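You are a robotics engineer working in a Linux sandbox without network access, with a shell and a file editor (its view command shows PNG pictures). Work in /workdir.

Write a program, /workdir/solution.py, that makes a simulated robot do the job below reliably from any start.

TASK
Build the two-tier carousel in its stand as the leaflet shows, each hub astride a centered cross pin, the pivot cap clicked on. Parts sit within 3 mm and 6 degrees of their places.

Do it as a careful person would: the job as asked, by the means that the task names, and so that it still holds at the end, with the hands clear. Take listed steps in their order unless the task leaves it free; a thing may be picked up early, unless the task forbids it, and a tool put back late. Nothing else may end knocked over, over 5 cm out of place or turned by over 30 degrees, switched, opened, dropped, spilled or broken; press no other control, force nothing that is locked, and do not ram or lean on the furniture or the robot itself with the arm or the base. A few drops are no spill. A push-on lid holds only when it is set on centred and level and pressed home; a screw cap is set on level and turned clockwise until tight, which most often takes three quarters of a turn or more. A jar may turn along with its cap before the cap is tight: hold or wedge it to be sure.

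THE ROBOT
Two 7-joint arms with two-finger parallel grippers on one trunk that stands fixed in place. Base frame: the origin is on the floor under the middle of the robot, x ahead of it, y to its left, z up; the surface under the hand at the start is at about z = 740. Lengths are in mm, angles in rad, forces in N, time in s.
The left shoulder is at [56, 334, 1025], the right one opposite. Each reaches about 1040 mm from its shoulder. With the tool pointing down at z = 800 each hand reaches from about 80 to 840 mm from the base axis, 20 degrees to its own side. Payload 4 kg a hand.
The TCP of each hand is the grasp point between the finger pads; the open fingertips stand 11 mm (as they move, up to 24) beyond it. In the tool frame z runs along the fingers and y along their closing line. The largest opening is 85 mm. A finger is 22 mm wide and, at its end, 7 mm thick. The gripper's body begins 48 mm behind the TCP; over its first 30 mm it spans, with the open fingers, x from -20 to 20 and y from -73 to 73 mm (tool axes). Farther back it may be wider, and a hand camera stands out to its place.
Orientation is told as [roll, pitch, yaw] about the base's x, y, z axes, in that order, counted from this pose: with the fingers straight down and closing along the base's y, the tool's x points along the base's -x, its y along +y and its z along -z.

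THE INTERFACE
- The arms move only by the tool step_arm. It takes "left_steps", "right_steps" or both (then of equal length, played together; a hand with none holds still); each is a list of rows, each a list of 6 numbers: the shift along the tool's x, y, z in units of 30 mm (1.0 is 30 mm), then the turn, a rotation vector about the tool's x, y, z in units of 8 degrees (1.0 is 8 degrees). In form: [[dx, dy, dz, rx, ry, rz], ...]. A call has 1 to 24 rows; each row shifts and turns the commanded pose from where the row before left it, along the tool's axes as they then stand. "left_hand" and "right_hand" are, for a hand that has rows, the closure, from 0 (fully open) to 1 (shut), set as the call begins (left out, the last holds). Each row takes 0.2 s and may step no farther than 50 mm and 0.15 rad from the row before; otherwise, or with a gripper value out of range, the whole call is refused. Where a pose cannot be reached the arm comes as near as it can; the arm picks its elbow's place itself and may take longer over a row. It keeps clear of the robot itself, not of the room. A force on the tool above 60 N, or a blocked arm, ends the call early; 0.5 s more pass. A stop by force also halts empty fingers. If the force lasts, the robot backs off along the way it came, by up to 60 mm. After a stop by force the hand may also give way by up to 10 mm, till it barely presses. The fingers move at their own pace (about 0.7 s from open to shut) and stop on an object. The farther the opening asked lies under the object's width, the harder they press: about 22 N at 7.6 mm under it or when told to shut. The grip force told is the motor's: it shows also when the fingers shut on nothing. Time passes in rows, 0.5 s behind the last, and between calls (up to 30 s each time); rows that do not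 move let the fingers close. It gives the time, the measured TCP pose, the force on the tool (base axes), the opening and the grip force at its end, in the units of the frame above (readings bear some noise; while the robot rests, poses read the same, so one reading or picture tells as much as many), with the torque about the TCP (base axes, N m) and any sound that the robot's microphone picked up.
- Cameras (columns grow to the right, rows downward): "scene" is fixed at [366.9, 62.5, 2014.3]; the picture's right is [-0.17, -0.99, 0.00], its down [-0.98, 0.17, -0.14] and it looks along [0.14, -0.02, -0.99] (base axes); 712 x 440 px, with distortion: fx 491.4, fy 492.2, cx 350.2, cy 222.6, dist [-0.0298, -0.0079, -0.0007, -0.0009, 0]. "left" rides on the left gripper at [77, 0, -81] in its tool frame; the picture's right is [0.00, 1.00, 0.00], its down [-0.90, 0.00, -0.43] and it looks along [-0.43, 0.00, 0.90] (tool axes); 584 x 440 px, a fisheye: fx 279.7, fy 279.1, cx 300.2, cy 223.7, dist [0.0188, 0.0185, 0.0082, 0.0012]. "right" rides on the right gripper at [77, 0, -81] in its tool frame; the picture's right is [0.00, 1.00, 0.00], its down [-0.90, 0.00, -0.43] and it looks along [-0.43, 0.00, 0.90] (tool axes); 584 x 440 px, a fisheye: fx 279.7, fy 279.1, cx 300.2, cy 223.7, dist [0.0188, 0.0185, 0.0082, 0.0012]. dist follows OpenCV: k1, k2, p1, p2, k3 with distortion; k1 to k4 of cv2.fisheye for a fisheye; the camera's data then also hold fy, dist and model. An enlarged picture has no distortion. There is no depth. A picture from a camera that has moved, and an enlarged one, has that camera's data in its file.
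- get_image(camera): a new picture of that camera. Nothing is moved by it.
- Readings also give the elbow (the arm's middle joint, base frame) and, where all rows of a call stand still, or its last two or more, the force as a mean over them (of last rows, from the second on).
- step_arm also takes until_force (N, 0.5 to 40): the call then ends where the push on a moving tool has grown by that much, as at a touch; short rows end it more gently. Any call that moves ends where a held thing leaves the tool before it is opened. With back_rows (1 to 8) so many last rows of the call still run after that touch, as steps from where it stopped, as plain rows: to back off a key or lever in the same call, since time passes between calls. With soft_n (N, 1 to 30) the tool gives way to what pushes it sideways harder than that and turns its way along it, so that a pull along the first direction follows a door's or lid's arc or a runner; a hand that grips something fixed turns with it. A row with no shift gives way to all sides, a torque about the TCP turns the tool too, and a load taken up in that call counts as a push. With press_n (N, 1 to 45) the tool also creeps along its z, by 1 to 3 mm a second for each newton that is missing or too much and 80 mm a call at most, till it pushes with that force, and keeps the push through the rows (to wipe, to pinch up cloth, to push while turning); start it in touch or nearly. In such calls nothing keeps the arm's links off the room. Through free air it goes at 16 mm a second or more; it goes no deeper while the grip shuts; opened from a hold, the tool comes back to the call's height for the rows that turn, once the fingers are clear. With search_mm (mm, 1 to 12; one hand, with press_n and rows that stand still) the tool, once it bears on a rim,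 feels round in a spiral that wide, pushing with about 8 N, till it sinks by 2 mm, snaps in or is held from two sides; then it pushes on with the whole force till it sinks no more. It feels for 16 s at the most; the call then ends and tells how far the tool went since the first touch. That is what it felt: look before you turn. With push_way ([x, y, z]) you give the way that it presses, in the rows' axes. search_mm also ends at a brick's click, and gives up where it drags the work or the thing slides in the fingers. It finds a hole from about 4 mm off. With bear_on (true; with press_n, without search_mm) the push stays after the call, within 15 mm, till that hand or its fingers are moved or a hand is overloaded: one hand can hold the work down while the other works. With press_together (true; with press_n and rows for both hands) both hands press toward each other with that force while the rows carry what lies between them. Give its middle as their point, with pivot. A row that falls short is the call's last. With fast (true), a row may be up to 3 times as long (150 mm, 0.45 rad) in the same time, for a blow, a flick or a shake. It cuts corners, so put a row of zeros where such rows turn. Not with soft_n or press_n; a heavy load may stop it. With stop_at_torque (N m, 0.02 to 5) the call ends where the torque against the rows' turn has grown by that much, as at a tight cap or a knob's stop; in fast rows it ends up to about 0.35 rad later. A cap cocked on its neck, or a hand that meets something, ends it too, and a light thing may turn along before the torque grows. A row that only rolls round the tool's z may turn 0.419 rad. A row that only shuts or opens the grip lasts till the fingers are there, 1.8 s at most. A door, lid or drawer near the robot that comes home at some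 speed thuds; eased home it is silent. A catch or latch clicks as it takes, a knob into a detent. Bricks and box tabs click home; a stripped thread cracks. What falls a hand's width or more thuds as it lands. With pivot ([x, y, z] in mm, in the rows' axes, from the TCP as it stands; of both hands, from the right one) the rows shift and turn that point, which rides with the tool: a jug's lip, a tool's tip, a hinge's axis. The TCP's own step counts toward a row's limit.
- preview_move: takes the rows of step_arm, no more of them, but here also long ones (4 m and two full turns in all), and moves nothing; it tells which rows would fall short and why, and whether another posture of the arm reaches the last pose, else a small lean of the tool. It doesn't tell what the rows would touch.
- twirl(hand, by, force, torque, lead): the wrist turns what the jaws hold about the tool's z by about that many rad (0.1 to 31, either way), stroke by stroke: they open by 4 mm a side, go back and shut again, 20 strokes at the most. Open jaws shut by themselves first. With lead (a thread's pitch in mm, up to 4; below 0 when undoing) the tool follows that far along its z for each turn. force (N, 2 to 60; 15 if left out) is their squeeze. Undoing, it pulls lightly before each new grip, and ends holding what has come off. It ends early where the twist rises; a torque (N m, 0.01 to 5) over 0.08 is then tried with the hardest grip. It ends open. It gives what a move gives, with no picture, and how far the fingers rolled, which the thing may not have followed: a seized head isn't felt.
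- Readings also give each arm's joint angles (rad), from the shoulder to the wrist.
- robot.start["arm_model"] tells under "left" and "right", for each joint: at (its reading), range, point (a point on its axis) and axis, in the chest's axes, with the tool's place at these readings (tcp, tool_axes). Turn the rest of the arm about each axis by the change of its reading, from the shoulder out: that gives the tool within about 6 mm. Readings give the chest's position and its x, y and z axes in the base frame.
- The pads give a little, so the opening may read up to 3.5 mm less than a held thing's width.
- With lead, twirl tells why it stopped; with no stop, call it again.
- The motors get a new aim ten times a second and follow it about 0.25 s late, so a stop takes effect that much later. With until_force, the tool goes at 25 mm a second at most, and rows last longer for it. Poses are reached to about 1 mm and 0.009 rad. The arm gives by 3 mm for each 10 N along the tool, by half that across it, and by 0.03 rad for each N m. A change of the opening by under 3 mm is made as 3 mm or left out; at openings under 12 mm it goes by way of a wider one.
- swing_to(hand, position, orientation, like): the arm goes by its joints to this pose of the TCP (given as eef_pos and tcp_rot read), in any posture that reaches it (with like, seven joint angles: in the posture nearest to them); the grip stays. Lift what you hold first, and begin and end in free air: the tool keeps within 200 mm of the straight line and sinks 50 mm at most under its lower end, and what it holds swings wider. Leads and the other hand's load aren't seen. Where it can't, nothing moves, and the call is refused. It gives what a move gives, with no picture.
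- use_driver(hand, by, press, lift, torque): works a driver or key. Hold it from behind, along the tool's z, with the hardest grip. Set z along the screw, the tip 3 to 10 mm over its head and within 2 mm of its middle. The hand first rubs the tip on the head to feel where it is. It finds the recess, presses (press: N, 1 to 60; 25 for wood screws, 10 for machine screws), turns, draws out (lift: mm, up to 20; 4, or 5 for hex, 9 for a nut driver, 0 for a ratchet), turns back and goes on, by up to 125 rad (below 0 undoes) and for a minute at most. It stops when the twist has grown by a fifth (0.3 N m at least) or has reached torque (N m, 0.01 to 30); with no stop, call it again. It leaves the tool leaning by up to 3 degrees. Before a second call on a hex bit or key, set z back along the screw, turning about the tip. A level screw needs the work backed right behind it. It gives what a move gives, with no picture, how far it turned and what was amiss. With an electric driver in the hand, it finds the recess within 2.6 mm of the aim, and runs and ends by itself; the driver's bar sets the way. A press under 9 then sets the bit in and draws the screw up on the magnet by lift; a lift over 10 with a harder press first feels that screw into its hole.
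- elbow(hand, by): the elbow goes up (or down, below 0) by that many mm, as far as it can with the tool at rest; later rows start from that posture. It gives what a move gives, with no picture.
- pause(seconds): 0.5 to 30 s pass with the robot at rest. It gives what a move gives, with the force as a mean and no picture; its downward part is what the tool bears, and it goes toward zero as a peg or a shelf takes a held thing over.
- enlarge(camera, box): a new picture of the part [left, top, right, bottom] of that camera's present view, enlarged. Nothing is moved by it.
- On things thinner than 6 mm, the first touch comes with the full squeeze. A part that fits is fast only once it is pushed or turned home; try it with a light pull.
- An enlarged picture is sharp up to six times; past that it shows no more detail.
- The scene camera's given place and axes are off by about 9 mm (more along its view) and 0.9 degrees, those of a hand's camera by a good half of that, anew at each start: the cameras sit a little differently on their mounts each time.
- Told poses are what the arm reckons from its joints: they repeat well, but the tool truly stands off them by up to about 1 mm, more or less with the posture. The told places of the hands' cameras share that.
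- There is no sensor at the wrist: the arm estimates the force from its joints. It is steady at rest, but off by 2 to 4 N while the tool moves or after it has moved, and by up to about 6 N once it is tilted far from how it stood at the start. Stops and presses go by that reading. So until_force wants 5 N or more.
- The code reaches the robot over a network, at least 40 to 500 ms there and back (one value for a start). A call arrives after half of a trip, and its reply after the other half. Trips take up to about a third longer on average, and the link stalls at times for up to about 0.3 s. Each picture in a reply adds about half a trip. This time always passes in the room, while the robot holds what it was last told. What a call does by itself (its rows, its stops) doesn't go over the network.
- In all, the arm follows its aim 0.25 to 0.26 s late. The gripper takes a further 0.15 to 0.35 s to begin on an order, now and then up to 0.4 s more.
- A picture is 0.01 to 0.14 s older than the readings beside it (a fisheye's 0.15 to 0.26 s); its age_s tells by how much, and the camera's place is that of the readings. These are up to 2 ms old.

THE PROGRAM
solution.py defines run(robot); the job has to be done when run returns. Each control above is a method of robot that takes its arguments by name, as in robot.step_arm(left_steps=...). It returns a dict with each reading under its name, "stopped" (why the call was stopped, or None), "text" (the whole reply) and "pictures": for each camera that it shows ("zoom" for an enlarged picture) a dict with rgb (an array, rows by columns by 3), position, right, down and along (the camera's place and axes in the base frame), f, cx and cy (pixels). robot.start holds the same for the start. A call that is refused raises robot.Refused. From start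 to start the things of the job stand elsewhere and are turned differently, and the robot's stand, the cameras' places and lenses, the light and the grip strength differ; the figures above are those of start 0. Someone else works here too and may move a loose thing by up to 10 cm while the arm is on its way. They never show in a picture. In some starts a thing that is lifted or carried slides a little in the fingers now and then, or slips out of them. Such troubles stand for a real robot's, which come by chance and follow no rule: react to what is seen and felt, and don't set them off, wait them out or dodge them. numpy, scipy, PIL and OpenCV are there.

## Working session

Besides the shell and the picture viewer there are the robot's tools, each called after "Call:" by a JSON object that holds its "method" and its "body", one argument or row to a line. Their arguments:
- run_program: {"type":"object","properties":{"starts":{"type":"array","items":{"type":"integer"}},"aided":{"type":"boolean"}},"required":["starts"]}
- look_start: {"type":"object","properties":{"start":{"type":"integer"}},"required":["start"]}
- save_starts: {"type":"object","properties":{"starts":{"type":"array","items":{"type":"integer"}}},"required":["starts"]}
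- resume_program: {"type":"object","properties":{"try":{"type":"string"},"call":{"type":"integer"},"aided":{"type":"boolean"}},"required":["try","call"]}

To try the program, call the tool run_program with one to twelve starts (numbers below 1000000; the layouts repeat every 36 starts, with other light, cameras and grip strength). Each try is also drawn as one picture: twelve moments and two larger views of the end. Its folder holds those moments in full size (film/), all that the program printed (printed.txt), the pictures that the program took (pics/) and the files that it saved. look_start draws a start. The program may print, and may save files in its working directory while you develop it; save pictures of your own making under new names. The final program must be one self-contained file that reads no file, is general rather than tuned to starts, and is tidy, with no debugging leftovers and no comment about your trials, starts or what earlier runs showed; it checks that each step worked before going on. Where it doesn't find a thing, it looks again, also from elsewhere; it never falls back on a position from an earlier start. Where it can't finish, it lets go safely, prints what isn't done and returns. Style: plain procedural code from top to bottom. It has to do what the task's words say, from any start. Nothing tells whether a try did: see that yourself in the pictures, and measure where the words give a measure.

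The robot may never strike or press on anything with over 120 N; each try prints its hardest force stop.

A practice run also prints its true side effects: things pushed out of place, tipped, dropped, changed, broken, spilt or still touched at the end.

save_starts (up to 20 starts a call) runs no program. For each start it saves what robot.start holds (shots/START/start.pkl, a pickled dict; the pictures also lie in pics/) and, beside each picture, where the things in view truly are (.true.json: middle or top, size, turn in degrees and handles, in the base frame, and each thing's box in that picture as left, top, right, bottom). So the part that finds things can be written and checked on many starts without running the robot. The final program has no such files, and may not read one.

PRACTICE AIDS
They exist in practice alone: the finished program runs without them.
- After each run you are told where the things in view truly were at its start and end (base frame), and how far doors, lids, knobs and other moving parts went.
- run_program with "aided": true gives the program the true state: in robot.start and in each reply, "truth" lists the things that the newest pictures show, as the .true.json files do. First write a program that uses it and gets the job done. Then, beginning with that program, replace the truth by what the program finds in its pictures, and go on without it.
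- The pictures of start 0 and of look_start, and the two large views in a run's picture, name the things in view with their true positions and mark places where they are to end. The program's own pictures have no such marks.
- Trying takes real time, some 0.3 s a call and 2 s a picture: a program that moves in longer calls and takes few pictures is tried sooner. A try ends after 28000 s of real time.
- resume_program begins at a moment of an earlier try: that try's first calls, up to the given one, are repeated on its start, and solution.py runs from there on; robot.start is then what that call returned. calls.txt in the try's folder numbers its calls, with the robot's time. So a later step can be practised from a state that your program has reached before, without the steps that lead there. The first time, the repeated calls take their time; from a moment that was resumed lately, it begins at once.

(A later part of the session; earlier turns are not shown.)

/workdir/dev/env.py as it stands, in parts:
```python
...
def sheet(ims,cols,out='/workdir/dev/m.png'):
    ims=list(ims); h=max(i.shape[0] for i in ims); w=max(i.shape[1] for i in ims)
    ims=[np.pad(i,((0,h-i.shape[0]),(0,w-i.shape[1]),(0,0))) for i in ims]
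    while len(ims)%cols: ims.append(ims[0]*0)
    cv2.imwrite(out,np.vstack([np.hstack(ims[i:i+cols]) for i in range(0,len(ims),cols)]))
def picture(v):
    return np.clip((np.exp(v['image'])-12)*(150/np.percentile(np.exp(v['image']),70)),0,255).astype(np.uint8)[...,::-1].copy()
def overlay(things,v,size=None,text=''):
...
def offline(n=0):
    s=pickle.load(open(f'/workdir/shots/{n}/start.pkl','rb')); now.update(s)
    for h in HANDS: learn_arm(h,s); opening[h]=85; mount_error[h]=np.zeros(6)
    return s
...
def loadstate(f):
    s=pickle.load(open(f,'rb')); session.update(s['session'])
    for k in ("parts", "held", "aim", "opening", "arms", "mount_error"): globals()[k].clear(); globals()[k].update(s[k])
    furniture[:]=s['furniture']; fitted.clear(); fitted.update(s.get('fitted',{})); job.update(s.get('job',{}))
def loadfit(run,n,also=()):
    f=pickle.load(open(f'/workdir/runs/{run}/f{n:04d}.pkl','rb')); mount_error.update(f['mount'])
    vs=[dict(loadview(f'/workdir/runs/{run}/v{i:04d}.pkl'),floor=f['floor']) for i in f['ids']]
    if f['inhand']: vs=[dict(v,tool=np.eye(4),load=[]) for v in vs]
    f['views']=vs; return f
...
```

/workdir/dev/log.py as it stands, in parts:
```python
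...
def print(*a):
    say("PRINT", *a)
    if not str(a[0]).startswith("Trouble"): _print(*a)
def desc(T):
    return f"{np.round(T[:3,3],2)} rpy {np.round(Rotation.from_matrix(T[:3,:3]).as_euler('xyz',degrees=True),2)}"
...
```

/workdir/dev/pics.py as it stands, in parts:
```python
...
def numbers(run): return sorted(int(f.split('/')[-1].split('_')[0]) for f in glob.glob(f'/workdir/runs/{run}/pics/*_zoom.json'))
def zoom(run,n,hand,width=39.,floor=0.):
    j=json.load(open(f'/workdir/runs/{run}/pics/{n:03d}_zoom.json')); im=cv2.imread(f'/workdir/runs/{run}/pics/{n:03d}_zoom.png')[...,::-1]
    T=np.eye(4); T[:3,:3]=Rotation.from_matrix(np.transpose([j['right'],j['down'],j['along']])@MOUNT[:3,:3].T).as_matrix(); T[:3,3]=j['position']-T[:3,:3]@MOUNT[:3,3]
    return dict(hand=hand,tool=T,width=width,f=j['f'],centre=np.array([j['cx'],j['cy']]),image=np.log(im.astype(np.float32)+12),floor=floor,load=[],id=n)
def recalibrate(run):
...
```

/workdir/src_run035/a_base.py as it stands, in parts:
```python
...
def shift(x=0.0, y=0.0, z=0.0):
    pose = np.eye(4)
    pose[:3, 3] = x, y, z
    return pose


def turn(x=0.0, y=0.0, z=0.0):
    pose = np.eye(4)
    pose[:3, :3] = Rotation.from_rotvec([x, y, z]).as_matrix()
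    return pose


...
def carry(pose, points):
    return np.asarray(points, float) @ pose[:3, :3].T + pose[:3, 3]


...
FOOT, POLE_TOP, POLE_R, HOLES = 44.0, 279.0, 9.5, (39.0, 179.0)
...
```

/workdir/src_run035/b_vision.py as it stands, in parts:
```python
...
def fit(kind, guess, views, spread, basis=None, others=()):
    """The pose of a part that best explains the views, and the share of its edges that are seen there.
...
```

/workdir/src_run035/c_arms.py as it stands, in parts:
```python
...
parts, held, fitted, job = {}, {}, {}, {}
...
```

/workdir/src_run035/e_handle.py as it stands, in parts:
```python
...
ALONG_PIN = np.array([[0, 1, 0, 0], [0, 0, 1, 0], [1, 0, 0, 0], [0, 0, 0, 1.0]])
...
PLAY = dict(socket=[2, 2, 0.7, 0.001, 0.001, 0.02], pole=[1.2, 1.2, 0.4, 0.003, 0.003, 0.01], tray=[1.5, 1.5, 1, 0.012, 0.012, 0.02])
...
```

View /workdir/dev/m2.png

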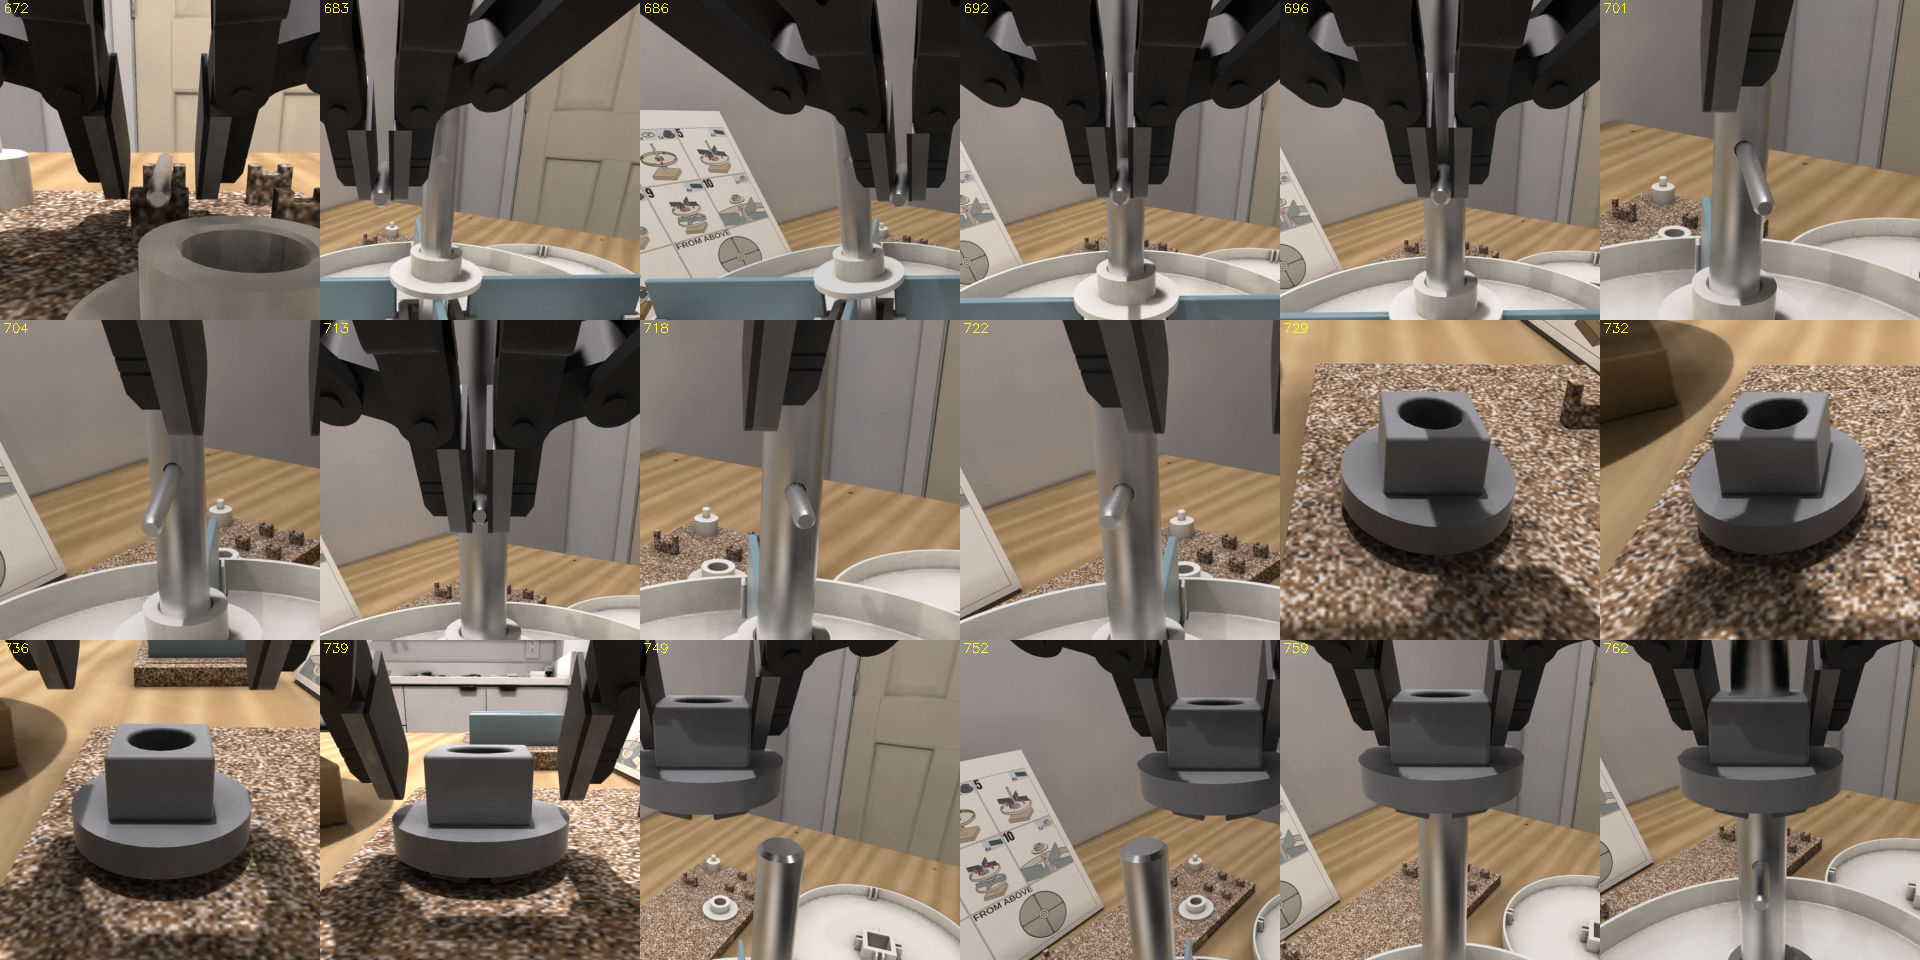

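```bash
cd /workdir && cat > dev/t7.py <<'EOF'
exec(open('/workdir/dev/pics.py').read())
run='035_start30'; recalibrate(run)
for ids in ((718,722),(701,704)):
    V=[zoom(run,n,'right',22.) for n in ids]
    T=zoom(run,713,'right')['tool']
    yaw=math.radians(122.75)
    d=np.array([math.cos(yaw),math.sin(yaw),0])
    best=[]
    for a in np.arange(-8,9,2):
        p=T[:3,3]*[1,1,0]-d*(40+a)
        g=shift(p[0],p[1],796)@turn(z=yaw)
        best.append(fit('pole',g,V,[2,2,0.4,0.003,0.003,0.02]))
    pole,s=max(best,key=lambda r:r[1]); print('pole',desc(pole),s, [round(b[1],2) for b in best])
    seat=pole@shift(z=179)@inv(ALONG_PIN)
    res=[]
    for a in np.arange(-5,5.1,1)+(0 if ids[0]==718 else 21.5):
        g=shift(*d*a)@seat
        p,s=fit('pin',g,V,[1,1,0.3,0.012,0.012,0.015],None,[('pole',pole)])
        print(a,np.round((p[:3,3]-seat[:3,3])@d,2),round(s,3)); res.append((p,s))
    p=max(res,key=lambda r:r[1])[0]
    if ids[0]==718: ims=[overlay([('pin',p,[('pole',pole)]),('pole',pole,[('pin',p)])],v)[130:450,130:450] for v in V]+[picture(v)[::-1,::-1][130:450,130:450] for v in V]
sheet([cv2.resize(i,(640,640)) for i in ims],2)
EOF
python3 dev/t7.py
```

```text
pole [ 479.83 -120.74  795.85] rpy [  0.01   0.02 122.68] 0.4719071044274791 [0.43, 0.45, 0.45, 0.47, 0.45, 0.45, 0.38, 0.3, 0.25]
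-5.0 -4.92 0.417
-4.0 -3.9 0.424
-3.0 -2.9 0.485
-2.0 -1.87 0.528
-1.0 -0.99 0.558
0.0 -0.1 0.539
1.0 0.86 0.456
2.0 1.98 0.415
3.0 2.96 0.407
4.0 3.93 0.386
5.0 4.92 0.371
pole [ 480.04 -121.25  795.69] rpy [  0.     0.06 122.73] 0.470821013442158 [0.41, 0.44, 0.45, 0.46, 0.47, 0.46, 0.45, 0.19, 0.2]
16.5 16.49 0.317
17.5 17.5 0.328
18.5 18.52 0.348
19.5 19.42 0.344
20.5 20.4 0.313
21.5 21.58 0.579
22.5 22.44 0.559
23.5 23.44 0.5
24.5 24.44 0.455
25.5 25.51 0.425
26.5 26.47 0.427
```

View /workdir/dev/m.png

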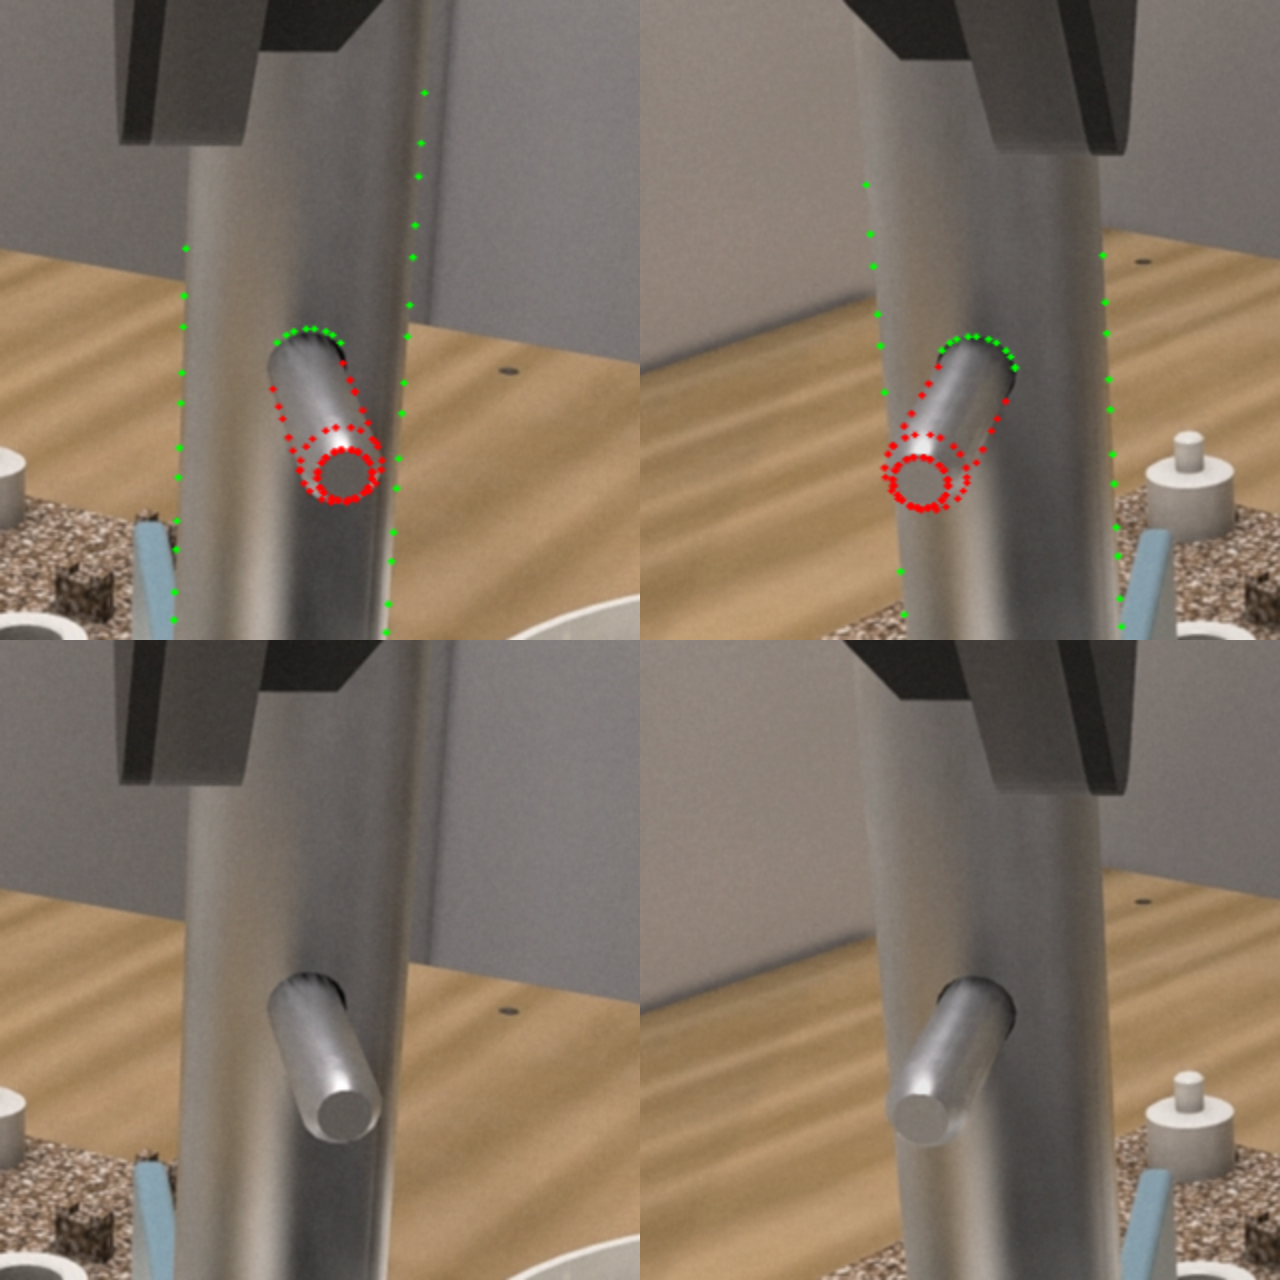

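```bash
cd /workdir && cat > dev/t7.py <<'EOF'
exec(open('/workdir/dev/pics.py').read())
run='035_start30'; recalibrate(run); N=numbers(run)
ids=[n for n in N if 758<n<790]
V={n:zoom(run,n,'right',50.) for n in ids}
for n,v in V.items(): print(n,desc(v['tool']))
sheet([overlay([],v,480,str(n)) for n,v in V.items()],4)
EOF
python3 dev/t7.py; sed -n 712,790p runs/035_start30/calls.txt | tr '\n' ';'
```

```text
759 [ 475.48 -114.06 1111.7 ] rpy [-180.     42.3   122.92]
762 [ 475.36 -114.18 1040.6 ] rpy [-179.98   42.3   122.92]
770 [ 474.96 -113.68 1014.77] rpy [-179.97   42.28  122.93]
773 [ 475.06 -113.68 1013.6 ] rpy [-179.98   42.29  122.92]
778 [ 481.88  -69.07 1051.52] rpy [179.99  42.3  122.91]
781 [ 431.77 -101.37 1052.04] rpy [-179.98   42.31  122.93]
788 [ 462.15 -494.75  820.54] rpy [-179.98   42.11   13.33]
712 1212.3 s pause;713 1212.7 s enlarge;714 1214.5 s step_arm;715 1217.5 s step_arm;716 1218.8 s step_arm;717 1220.2 s pause;718 1220.7 s enlarge;719 1222.3 s step_arm;720 1223.7 s pause;721 1224.1 s enlarge;722 1225.4 s step_arm;723 1228.0 s step_arm;724 1231.0 s swing_to;725 1234.2 s swing_to;726 1235.4 s step_arm;727 1236.8 s pause;728 1237.2 s enlarge;729 1238.7 s step_arm;730 1240.1 s pause;731 1240.4 s enlarge;732 1241.9 s step_arm;733 1245.5 s swing_to;734 1246.8 s pause;735 1247.1 s enlarge;736 1254.0 s swing_to;737 1255.4 s pause;738 1255.7 s enlarge;739 1257.2 s step_arm;740 1258.6 s pause;741 1259.0 s enlarge;742 1261.0 s step_arm;743 1262.5 s pause;744 1262.8 s enlarge;745 1269.0 s swing_to;746 1270.2 s step_arm;747 1271.5 s pause;748 1271.8 s enlarge;749 1273.4 s step_arm;750 1274.8 s pause;751 1275.2 s enlarge;752 1276.6 s step_arm;753 1280.9 s step_arm;754 1282.2 s pause;755 1282.6 s enlarge;756 1285.3 s step_arm;757 1286.7 s pause;758 1287.0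 s enlarge;759 1289.0 s step_arm;760 1291.3 s step_arm;761 1292.9 s step_arm;762 1300.1 s swing_to;763 1302.1 s swing_to;764 1303.2 s step_arm;765 1304.5 s pause;766 1304.9 s enlarge;767 1306.2 s step_arm;768 1307.7 s step_arm;769 1309.0 s pause;770 1311.3 s step_arm;771 1312.7 s pause;772 1313.1 s enlarge;773 1316.0 s step_arm;774 1317.3 s step_arm;775 1318.6 s pause;776 1318.9 s enlarge;777 1320.8 s step_arm;778 1322.1 s pause;779 1322.4 s enlarge;780 1324.3 s step_arm;781 1325.8 s step_arm;782 1327.1 s pause;783 1329.4 s step_arm;784 1330.7 s pause;785 1331.1 s enlarge;786 1332.8 s step_arm;787 1334.4 s step_arm;788 1335.8 s pause;789 1336.2 s enlarge;790 1338.0 s step_arm;
```

View /workdir/dev/m.png

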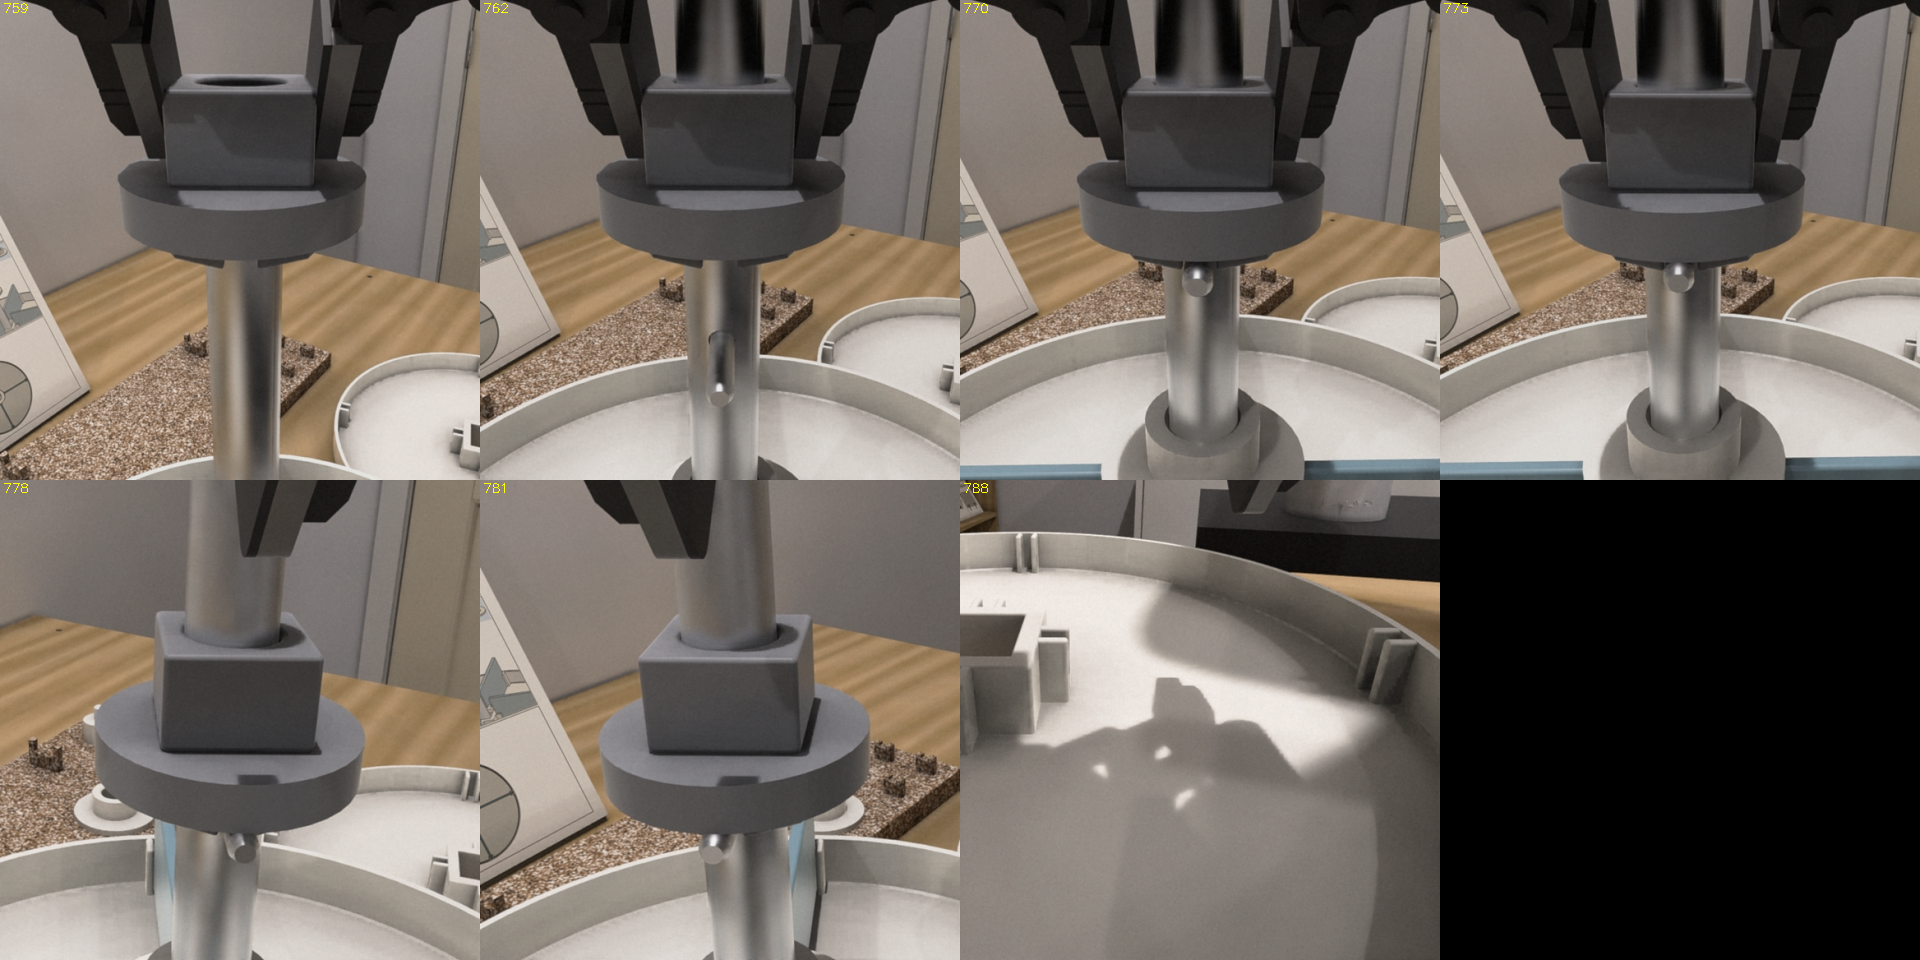

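```bash
cd /workdir && cat > dev/t7.py <<'EOF'
exec(open('/workdir/dev/pics.py').read())
run='035_start30'; recalibrate(run)
V=[zoom(run,n,'right',50.) for n in (778,781)]
yaw=math.radians(122.7); d=np.array([math.cos(yaw),math.sin(yaw),0])
pole=shift(479.9,-121,795.8)@turn(z=yaw)
hub,s=fit('hub',pole@shift(z=175.6),V,[1,1,1,.012,.012,.015],None,[('pole',pole)]); print(desc(hub),s)
pole,s=fit('pole',pole,V,PLAY['pole'],None,[('hub',hub)]); print(desc(pole),s, carry(pole,(0,0,179)))
seat=pole@shift(z=179)@inv(ALONG_PIN)
for a in np.arange(-5,5.1,1):
    p,s=fit('pin',shift(*d*a)@seat,V,[.4,.4,0.3,0.005,0.005,0.015],None,[('pole',pole),('hub',hub)])
    print(a,np.round((p[:3,3]-seat[:3,3])@d,2),round(s,3))
EOF
python3 dev/t7.py
```

```text
[ 479.64 -120.95  970.71] rpy [ -0.22   0.18 122.68] 0.5944020369354961
[ 479.87 -120.88  795.8 ] rpy [ -0.     0.01 122.7 ] 0.5270985105027163 [ 479.84 -120.85  974.8 ]
-5.0 -5.1 0.27
-4.0 -3.63 0.394
-3.0 -2.73 0.561
-2.0 -2.0 0.544
-1.0 -1.09 0.452
0.0 -0.22 0.42
1.0 0.64 0.355
2.0 2.04 0.154
3.0 3.04 0.162
4.0 3.97 0.154
5.0 4.87 0.141
```

```bash
cd /workdir && cat > dev/t8.py <<'EOF'
exec(open('/workdir/dev/env.py').read())
import os
offline(0)
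for run in sorted(os.listdir('/workdir/runs')):
    if run[:3] not in sys.argv[1:] or not os.path.exists(f'/workdir/runs/{run}/log.txt'): continue
    L=open(f'/workdir/runs/{run}/log.txt').read().splitlines()
    for k in '12':
        pins=[l for l in L if l.startswith('RESULT pin '+k)]; hubs=[i for i,l in enumerate(L) if l.startswith('RESULT hub '+k)]
        if not pins or not hubs or not os.path.exists(f'/workdir/runs/{run}/s_hub{k}.pkl'): continue
        fl=[l for l in L[:hubs[-1]] if l.lstrip().startswith('fit')][-1]
        f=loadfit(run,int(re.match(r'\s*fit(\d+)',fl)[1])); V=f['views']
        loadstate(f'/workdir/runs/{run}/s_pin{k}.pkl'); before=inv(parts['pole'])@parts['pin '+k]
        loadstate(f'/workdir/runs/{run}/s_hub{k}.pkl'); pole,hub=parts['pole'],parts['hub '+k]
        sgn=np.sign((V[0]['tool'][:3,3]-pole[:3,3])@pole[:3,0]); d=pole[:3,0]*sgn
        seat=pole@shift(z=HOLES[int(k)-1])@inv(ALONG_PIN)
        R=[fit('pin',shift(*d*a)@seat,V,[.4,.4,0.7,0.005,0.005,0.015],None,[('pole',pole),('hub',hub)]) for a in np.arange(-4.5,5,1.5)]
        p,s=max(R,key=lambda r:r[1])
        i0=max(i for i,l in enumerate(L[:hubs[-1]]) if l.startswith('>> enter'))
        stops=sum('force' in l.split(']')[-1] for l in L[i0:hubs[-1]] if l.startswith('  #'))
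        print(run,k,'along' if abs(V[0]['tool'][:3,1]@d)<0.5 else 'side ','before',round(before[0,3]*sgn,1),'after',round((p[:3,3]-seat[:3,3])@d,1),round(s,2),'stops',stops,flush=True)
EOF
(python3 dev/t8.py 025 026 > /tmp/a.txt &  python3 dev/t8.py 027 034 > /tmp/b.txt; wait); cat /tmp/a.txt /tmp/b.txt
```

```text
025_start36 1 side  before 0.4 after -0.1 0.45 stops 0
025_start36 2 along before 0.4 after -0.2 0.64 stops 0
025_start38 1 side  before 0.1 after 0.2 0.39 stops 0
025_start38 2 along before 1.4 after 1.6 0.59 stops 0
025_start41 1 side  before -0.4 after -0.8 0.49 stops 0
025_start41 2 side  before -0.3 after -0.3 0.51 stops 0
025_start43 1 side  before 1.1 after 0.6 0.46 stops 0
025_start43 2 side  before -0.3 after 0.4 0.42 stops 0
025_start46 1 side  before -0.0 after -0.2 0.48 stops 0
025_start46 2 along before 0.7 after -0.7 0.54 stops 0
025_start48 1 side  before 0.3 after 0.2 0.43 stops 0
025_start48 2 side  before 0.0 after -0.3 0.48 stops 0
026_start37 1 along before 0.6 after 0.3 0.38 stops 0
026_start37 2 along before -0.7 after -2.4 0.61 stops 0
026_start39 1 along before 0.1 after 0.6 0.47 stops 0
026_start39 2 along before -0.5 after 0.0 0.5 stops 0
026_start40 1 side  before -0.8 after 4.0 0.59 stops 0
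026_start40 2 along before -0.2 after -0.5 0.63 stops 0
026_start42 1 side  before 0.2 after -0.6 0.49 stops 0
026_start42 2 side  before 0.1 after -0.2 0.52 stops 0
026_start44 1 side  before 0.8 after 1.0 0.51 stops 0
026_start44 2 along before 0.4 after 0.5 0.53 stops 0
026_start45 1 side  before -0.3 after 0.1 0.41 stops 0
026_start45 2 along before 0.4 after 1.3 0.63 stops 0
026_start47 1 along before 0.1 after 1.1 0.58 stops 0
026_start47 2 along before 0.1 after -0.1 0.59 stops 0
026_start49 1 side  before -0.3 after -0.3 0.49 stops 0
026_start49 2 side  before -0.1 after -1.3 0.53 stops 0
027_start37 1 along before 0.8 after 1.5 0.46 stops 0
027_start37 2 along before -0.8 after -1.1 0.63 stops 0
027_start40 1 side  before -0.6 after -0.6 0.52 stops 0
027_start40 2 along before 0.1 after 2.2 0.63 stops 0
027_start44 1 along before 0.3 after 0.4 0.64 stops 0
027_start44 2 along before -0.4 after -1.2 0.47 stops 0
027_start50 1 side  before -0.8 after -0.5 0.52 stops 0
027_start50 2 along before 0.5 after 1.2 0.66 stops 0
027_start51 1 along before 0.5 after 0.5 0.51 stops 0
027_start51 2 along before 0.8 after 0.1 0.41 stops 0
027_start52 1 along before -0.1 after -0.4 0.58 stops 0
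027_start52 2 along before 0.5 after -0.8 0.64 stops 0
027_start53 1 side  before -0.2 after -0.1 0.42 stops 0
027_start53 2 side  before -0.1 after -0.2 0.5 stops 0
027_start54 1 side  before 0.1 after 0.3 0.52 stops 0
027_start54 2 side  before 0.5 after -0.1 0.46 stops 0
027_start55 1 along before -0.6 after -0.8 0.57 stops 0
027_start55 2 side  before -0.5 after 0.2 0.51 stops 0
034_start108 1 side  before -0.3 after -0.3 0.49 stops 0
034_start111 1 along before -0.4 after 0.3 0.49 stops 0
034_start113 1 side  before 0.6 after 0.0 0.5 stops 0
034_start116 1 along before -0.7 after -0.9 0.55 stops 0
034_start116 2 along before 0.1 after 0.2 0.4 stops 0
034_start118 1 side  before 0.7 after 1.1 0.45 stops 0
034_start121 1 along before 0.4 after -0.1 0.56 stops 0
```

```bash
cd /workdir && cat > dev/t7.py <<'EOF'
exec(open('/workdir/dev/pics.py').read())
run='035_start30'; recalibrate(run)
yaw=math.radians(122.7); d=np.array([math.cos(yaw),math.sin(yaw),0])
pole0=shift(479.9,-121,795.8)@turn(z=yaw)
for n in (762,770,773):
  V=[zoom(run,n,'right',30.)]
  hub,s=max((fit('hub',pole0@shift(z=175.6+V[0]['tool'][2,3]-1013.6+z),V,[1,1,1,.012,.012,.015],None,[('pole',pole0)]) for z in (0,)),key=lambda r:r[1]); print(n,desc(hub),s)
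  seat=pole0@shift(z=179)@inv(ALONG_PIN)
  out=[]
  for a in np.arange(-4,3.1,1):
    p,s=fit('pin',shift(*d*a)@seat,V,[.3,.1,0.3,0.001,0.003,0.001],None,[('pole',pole0),('hub',hub)])
    out.append((float(np.round((p[:3,3]-seat[:3,3])@d,1)),round(s,2)))
  print(out)
EOF
python3 dev/t7.py; awk '/===== hub 2/,/===== tray 2/' runs/027_start40/log.txt | awk '/>> present/,0' | cut -c1-210; awk '/===== hub 2/,/===== tray 2/' runs/026_start37/log.txt | awk '/>> present/,0' | cut -c1-210 | tail -32
```

```text
762 [ 479.67 -121.03  997.91] rpy [  0.13   0.13 122.69] 0.6133269139549464
[(-4.0, 0.23), (-3.0, 0.27), (-2.0, 0.39), (-1.1, 0.42), (-0.1, 0.21), (1.0, 0.18), (2.0, 0.16), (3.0, 0.15)]
770 [ 479.29 -120.59  972.12] rpy [  0.15   0.2  122.7 ] 0.621885603924978
[(-4.0, 0.28), (-3.0, 0.26), (-1.9, 0.3), (-0.9, 0.51), (-0.1, 0.56), (0.8, 0.34), (2.0, 0.25), (3.0, 0.23)]
773 [ 479.46 -120.63  970.9 ] rpy [  0.11   0.2  122.7 ] 0.6313816831091236
[(-4.0, 0.3), (-3.0, 0.27), (-1.9, 0.29), (-0.9, 0.49), (-0.0, 0.6), (0.8, 0.44), (2.0, 0.27), (3.0, 0.22)]
>> present right
  REFUSED swing_to it found no way there; nothing moved
  #707 t965 swing r n0  p[733.7, -124.6, 1101.5] F[-2.7, 1.0, 0.8] M[0.09, 0.04, -0.02] w29.9 q[0.64 0.42 0.37 1.7  1.19 0.04 1.78]  
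  #708 t968 swing r n0  p[588.0, 9.5, 1265.0] F[-1.3, 2.3, 1.9] M[-0.01, 0.23, -0.31] w29.9 q[0.85 0.1  0.16 1.61 0.68 0.42 2.3 ]  
  #709 t969 swing r n0  p[498.1, -86.9, 1138.5] F[-1.9, 1.5, 1.6] M[-0.16, 0.1, 0.05] w29.9 q[0.82 0.01 0.12 1.81 0.5  0.72 2.37]  
>> feed right
  #710 t970 step_ r n1 {'until_force': 10} p[498.2, -86.8, 1136.4] F[-0.9, 0.9, 2.6] M[-0.04, 0.26, 0.09] w29.9 q[0.82 0.01 0.12 1.82 0.5  0.71 2.37]  
  #711 t971 step_ r n2  p[491.6, -57.1, 1136.1] F[-2.2, 1.3, 2.4] M[-0.1, 0.17, 0.07] w29.9 q[0.86 0.05 0.08 1.78 0.56 0.75 2.27]  
  #712 pause miss [ 0.17  0.45  0.32 -0.23  0.   -0.11] F [-1.9, 1.5, 2.4]
  #714 t973 step_ r n3  p[504.2, -116.7, 1136.0] F[-0.9, 1.7, 1.3] M[-0.24, 0.02, 0.07] w29.9 q[ 0.76 -0.02  0.15  1.85  0.45  0.67  2.48]  
  #715 pause miss [-0.01  0.22  0.53  0.02 -0.11 -0.03] F [-0.4, 1.6, 0.9]
   fit173 hub INHAND v[716] s=0.62 d=[-0.23  0.15  0.27 -0.04 -0.27 -0.01] [23.32  0.13 35.88] rpy [ 179.95  -41.73 -179.99] 0.1s
   fit174 pole v[713, 716] s=0.50 d=[ 0.29 -0.08  0.27  0.01  0.02  0.  ] [504.82 -86.23 795.46] rpy [-0.12  0.02 11.81] 0.2s
  #717 t976 step_ r n2  p[498.6, -86.2, 1128.8] F[-3.8, 1.4, 1.1] M[-0.15, -0.2, -0.01] w29.9 q[0.8  0.02 0.1  1.83 0.51 0.69 2.35]  
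>> enter right 103.4
  #718 t977 step_ r n3 {'until_force': 8} p[498.9, -86.5, 1118.6] F[-3.4, 2.0, 1.7] M[-0.33, -0.1, -0.14] w29.9 q[0.8  0.02 0.1  1.86 0.53 0.66 2.33]  
  #719 pause miss [-0.27  0.43  0.46 -0.14 -0.    0.16] F [-3.3, 2.0, 1.6]
  #720 t980 step_ r n7 {'until_force': 7} p[498.9, -86.5, 1110.5] F[-0.5, 1.6, 2.9] M[-0.16, 0.25, -0.11] w29.9 q[0.79 0.03 0.1  1.88 0.54 0.64 2.31]  
  #721 pause miss [ 0.13  0.45  0.91 -0.14 -0.    0.16] F [-0.4, 1.5, 2.9]
   fit175 hub INHAND v[722] s=0.68 d=[ 0.04  0.11  0.04 -0.   -0.19 -0.01] [23.19  0.24 35.96] rpy [ 179.94  -41.54 -179.97] 0.1s
   fit176 pole v[722] s=0.59 d=[ 0.    0.23 -0.   -0.02  0.    0.  ] [504.77 -86.01 795.46] rpy [-0.14  0.02 11.81] 0.1s
  #723 t985 step_ r n15 {'until_force': 10} p[498.9, -86.5, 1038.3] F[-2.2, 1.6, 1.7] M[-0.12, -0.04, -0.05] w29.9 q[0.81 0.11 0.12 2.04 0.78 0.44 2.03]  
  #724 pause miss [ 0.44  0.3   1.28 -0.15 -0.19  0.17] F [-2.1, 1.6, 1.7]
   fit177 hub INHAND v[725] s=0.78 d=[ 0.25  0.02 -0.22 -0.02  0.06 -0.  ] [23.17  0.25 36.26] rpy [ 179.91  -41.6  -179.97] 0.1s
   fit178 pole v[725] s=0.47 d=[ 0.03  0.05 -0.    0.    0.    0.  ] [504.79 -85.95 795.46] rpy [-0.14  0.02 11.81] 0.1s
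  #726 t987 step_ r n1  p[498.5, -86.5, 1030.3] F[-1.6, 0.3, -0.2] M[0.07, -0.09, 0.06] w29.9 q[0.82 0.13 0.13 2.06 0.82 0.41 1.99]  
>> enter right 6.4
  #727 t988 step_ r n3 {'until_force': 8} p[499.0, -86.5, 1021.1] F[-1.1, 0.6, 1.4] M[-0.04, -0.06, 0.1] w29.9 q[0.83 0.14 0.15 2.08 0.87 0.39 1.93]  
  #728 pause miss [ 0.34  0.3   1.66 -0.13 -0.13  0.16] F [-1.2, 0.7, 1.5]
  #729 t990 step_ r n1  p[498.4, -87.4, 1022.0] F[-2.5, 1.3, 2.2] M[-0.1, -0.19, -0.01] w29.9 q[0.83 0.14 0.14 2.08 0.86 0.39 1.94]  
  #730 pause miss [ 0.37 -0.36  0.56 -0.13 -0.13  0.16] F [-2.4, 1.6, 2.2]
  #731 t993 step_ r n7 {'until_force': 7} p[497.9, -87.1, 1014.2] F[-1.7, 1.7, 2.2] M[-0.11, -0.13, -0.04] w29.9 q[0.84 0.15 0.16 2.09 0.91 0.37 1.88]  
  #732 pause miss [ 0.49  0.06  0.05 -0.13 -0.13  0.16] F [-1.7, 1.6, 2.1]
   fit179 hub INHAND v[733] s=0.73 d=[ 0.04  0.02 -0.   -0.02  0.06 -0.  ] [23.17  0.26 36.26] rpy [ 179.9   -41.67 -179.97] 0.1s
   fit180 pole v[733] s=0.53 d=[ 0.03 -0.02 -0.    0.    0.    0.  ] [504.82 -85.97 795.46] rpy [-0.14  0.03 11.81] 0.1s
  #734 t996 step_ r n1 {'until_force': 7} p[498.0, -87.0, 1013.6] F[-0.8, 1.1, 1.6] M[-0.01, -0.21, 0.05] w29.9 q[0.84 0.15 0.16 2.1  0.92 0.37 1.87]  
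  #735 pause miss [ 0.13  0.19 -0.15 -0.11 -0.13  0.15] F [-0.8, 1.4, 1.8]
   fit181 hub INHAND v[736] s=0.73 d=[ 0.02  0.01 -0.02 -0.02  0.04 -0.  ] [23.19  0.25 36.27] rpy [ 179.88  -41.71 -179.97] 0.1s
   fit182 pole v[736] s=0.61 d=[ 0.03  0.04 -0.   -0.    0.    0.  ] [504.84 -85.93 795.46] rpy [-0.14  0.03 11.81] 0.1s
  #737 t998 step_ r n1 {'right_hand': 0.4117647058823529} p[497.9, -87.1, 1013.5] F[-1.0, 1.3, 0.8] M[-0.03, -0.2, 0.03] w50.4 q[0.84 0.15 0.16 2.1  0.92 0.37 1.87]  
>> misfit right hub 2
  #738 t1001 step_ r n11 {'until_force': 10} p[464.5, -94.4, 1050.2] F[-1.4, 1.6, 0.8] M[0.02, 0.0, -0.15] w50.4 q[0.85 0.03 0.1  2.09 0.79 0.5  1.99]  
  #739 t1002 step_ r n2  p[458.0, -65.0, 1050.0] F[-1.1, 1.0, 2.2] M[-0.11, 0.08, -0.09] w50.4 q[0.9  0.07 0.06 2.05 0.84 0.56 1.87]  
  #740 pause miss [ 0.88 -0.61  0.19  0.08 -0.05  0.05] F [-1.1, 0.9, 2.6]
  #742 t1004 step_ r n3  p[470.5, -123.9, 1049.7] F[-2.1, 0.6, 0.6] M[0.12, -0.1, 0.07] w50.4 q[ 0.79 -0.01  0.13  2.14  0.76  0.45  2.08]  
  #743 pause miss [ 0.7  -0.29  0.18  0.01 -0.05 -0.04] F [-1.6, 0.9, 1.6]
  #745 t1007 step_ r n2  p[463.9, -93.9, 1049.6] F[0.2, -0.3, 1.5] M[0.14, 0.1, 0.14] w50.4 q[0.84 0.03 0.08 2.1  0.82 0.51 1.96]  
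   fit183 pole v[741, 744] s=0.51 d=[-0.18 -0.13 -0.    0.01 -0.01  0.  ] [504.69 -86.09 795.46] rpy [-0.13  0.01 11.82] 0.1s
   fit184 hub v[741, 744] s=0.67 d=[ 0.19 -0.02 -0.5  -0.18 -0.01 -0.08] [504.66 -85.42 970.6 ] rpy [-0.14 -0.09 11.7 ] 0.2s
   fit185 hub v[741, 744] s=0.67 d=[ 0.09  0.24 -6.88 -0.06 -0.12 -0.17] [504.7  -85.44 970.58] rpy [-0.19 -0.11 11.65] 0.3s
RESULT hub 2 0.13 [ 0.06  0.26 -0.46 -0.01 -0.11 -0.11]
SNAPSHOT hub2 call 745
===== tray 2
   fit161 hub INHAND v[744] s=0.66 d=[-0.36  0.05 -2.    0.04 -1.99 -0.02] [23.78  0.13 38.16] rpy [-179.98  -40.34 -179.97] 0.1s
   fit162 pole v[744] s=0.36 d=[-0.03 -0.29 -0.    0.07 -0.01  0.  ] [488.4  -48.64 795.26] rpy [  0.1   -0.1  150.73] 0.1s
  #745 t1058 step_ r n14 {'until_force': 10} p[482.9, -45.7, 1042.0] F[-0.6, -0.5, -0.9] M[0.17, -0.22, 0.08] w30.1 q[1.   0.42 0.01 1.58 0.76 1.21 1.34]  
  #746 pause miss [-0.14 -0.43 -0.2   0.32 -0.05 -0.01] F [-0.6, -0.6, -0.8]
   fit163 hub INHAND v[747] s=0.72 d=[ 0.03 -0.01  0.02  0.01 -0.21  0.  ] [23.65  0.12 38.25] rpy [-179.97  -40.13 -179.97] 0.1s
   fit164 pole v[747] s=0.46 d=[-0.14  0.26  0.02 -0.05 -0.03  0.  ] [488.39 -48.94 795.28] rpy [  0.05  -0.13 150.74] 0.1s
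  #748 t1060 step_ r n1  p[482.7, -46.0, 1033.7] F[-0.1, 0.5, -1.7] M[0.24, -0.16, 0.03] w30.1 q[1.   0.42 0.01 1.6  0.76 1.18 1.32]  
>> enter right 6.4
  #749 t1062 step_ r n3 {'until_force': 8} p[483.1, -46.3, 1024.2] F[-1.1, 0.1, -1.5] M[0.13, -0.41, -0.07] w30.1 q[1.   0.43 0.01 1.62 0.76 1.16 1.3 ]  
  #750 pause miss [-0.24 -0.45 -0.21  0.02  0.12  0.18] F [-1.1, 0.1, -1.5]
  #751 t1065 step_ r n7 {'until_force': 7} p[483.3, -46.5, 1016.7] F[-2.3, -0.2, -1.6] M[0.01, -0.44, 0.11] w30.1 q[1.   0.44 0.02 1.63 0.77 1.15 1.29]  
  #752 pause miss [-0.79 -0.43 -0.14  0.02  0.12  0.18] F [-2.4, -0.3, -1.7]
   fit165 hub INHAND v[753] s=0.73 d=[ 0.04  0.01  0.04 -0.01 -0.25  0.  ] [23.49  0.13 38.34] rpy [-179.98  -39.88 -179.97] 0.1s
   fit166 pole v[753] s=0.53 d=[-0.04  0.05  0.   -0.01 -0.01  0.  ] [488.4  -49.   795.28] rpy [  0.04  -0.14 150.74] 0.1s
  #754 t1067 step_ r n1 {'until_force': 7} p[483.3, -46.6, 1015.5] F[-2.5, -0.3, -1.3] M[0.1, -0.44, 0.07] w30.1 q[1.   0.44 0.02 1.63 0.77 1.14 1.29]  
  #755 pause miss [-0.46 -0.46  0.1   0.03 -0.13  0.17] F [-2.5, -0.3, -1.4]
   fit167 hub INHAND v[756] s=0.68 d=[-0.01 -0.   -0.   -0.01 -0.09  0.  ] [23.46  0.12 38.37] rpy [-179.98  -39.79 -179.97] 0.1s
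   fit168 pole v[756] s=0.56 d=[-0.03  0.1  -0.   -0.02 -0.01  0.  ] [488.37 -49.1  795.28] rpy [  0.02  -0.14 150.74] 0.1s
  #757 t1070 step_ r n1 {'right_hand': 0.4117647058823529} p[483.3, -46.6, 1015.7] F[-2.5, -0.4, -1.0] M[0.09, -0.43, 0.07] w50.4 q[1.   0.44 0.02 1.63 0.77 1.14 1.29]  
>> misfit right hub 2
  #758 t1073 step_ r n10 {'until_force': 10} p[453.1, -29.8, 1050.8] F[-1.7, -2.1, -2.6] M[0.21, -0.58, 0.25] w50.4 q[ 1.08  0.41 -0.    1.59  0.78  1.27  1.26]  
  #759 t1074 step_ r n2  p[468.0, -3.5, 1051.2] F[-1.9, -1.8, -1.5] M[0.25, -0.54, 0.23] w50.4 q[ 1.07  0.48 -0.01  1.48  0.77  1.3   1.29]  
  #760 pause miss [-0.42 -0.32 -0.66 -0.24  0.2   0.13] F [-1.9, -1.8, -1.5]
  #762 t1076 step_ r n3  p[438.2, -56.4, 1050.9] F[-0.5, -0.3, -1.7] M[0.05, -0.17, -0.01] w50.4 q[ 1.07  0.34 -0.02  1.69  0.79  1.25  1.23]  
  #763 pause miss [-0.27 -0.53 -0.03  0.01  0.08 -0.17] F [-0.6, -0.2, -1.8]
  #765 t1079 step_ r n2  p[453.3, -30.0, 1051.0] F[-0.8, -2.1, -0.9] M[0.27, -0.31, 0.25] w50.4 q[1.1  0.41 0.02 1.58 0.76 1.27 1.27]  
   fit169 pole v[761, 764] s=0.47 d=[ 0.   -0.04  0.    0.03  0.    0.  ] [488.39 -49.07 795.28] rpy [  0.05  -0.14 150.74] 0.1s
   fit170 hub v[761, 764] s=0.61 d=[ 0.08  0.05 -0.63  0.45 -0.09  0.03] [489.26 -49.61 970.48] rpy [  0.45  -0.17 -29.38] 0.2s
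   fit171 hub v[761, 764] s=0.62 d=[ 0.66 -0.15 -6.82  0.63 -0.35 -0.14] [489.35 -49.6  970.46] rpy [  0.57  -0.2  -29.4 ] 0.3s
RESULT hub 2 0.3 [ 0.6  -0.2  -0.4   0.5  -0.31 -0.12]
SNAPSHOT hub2 call 765
===== tray 2
```

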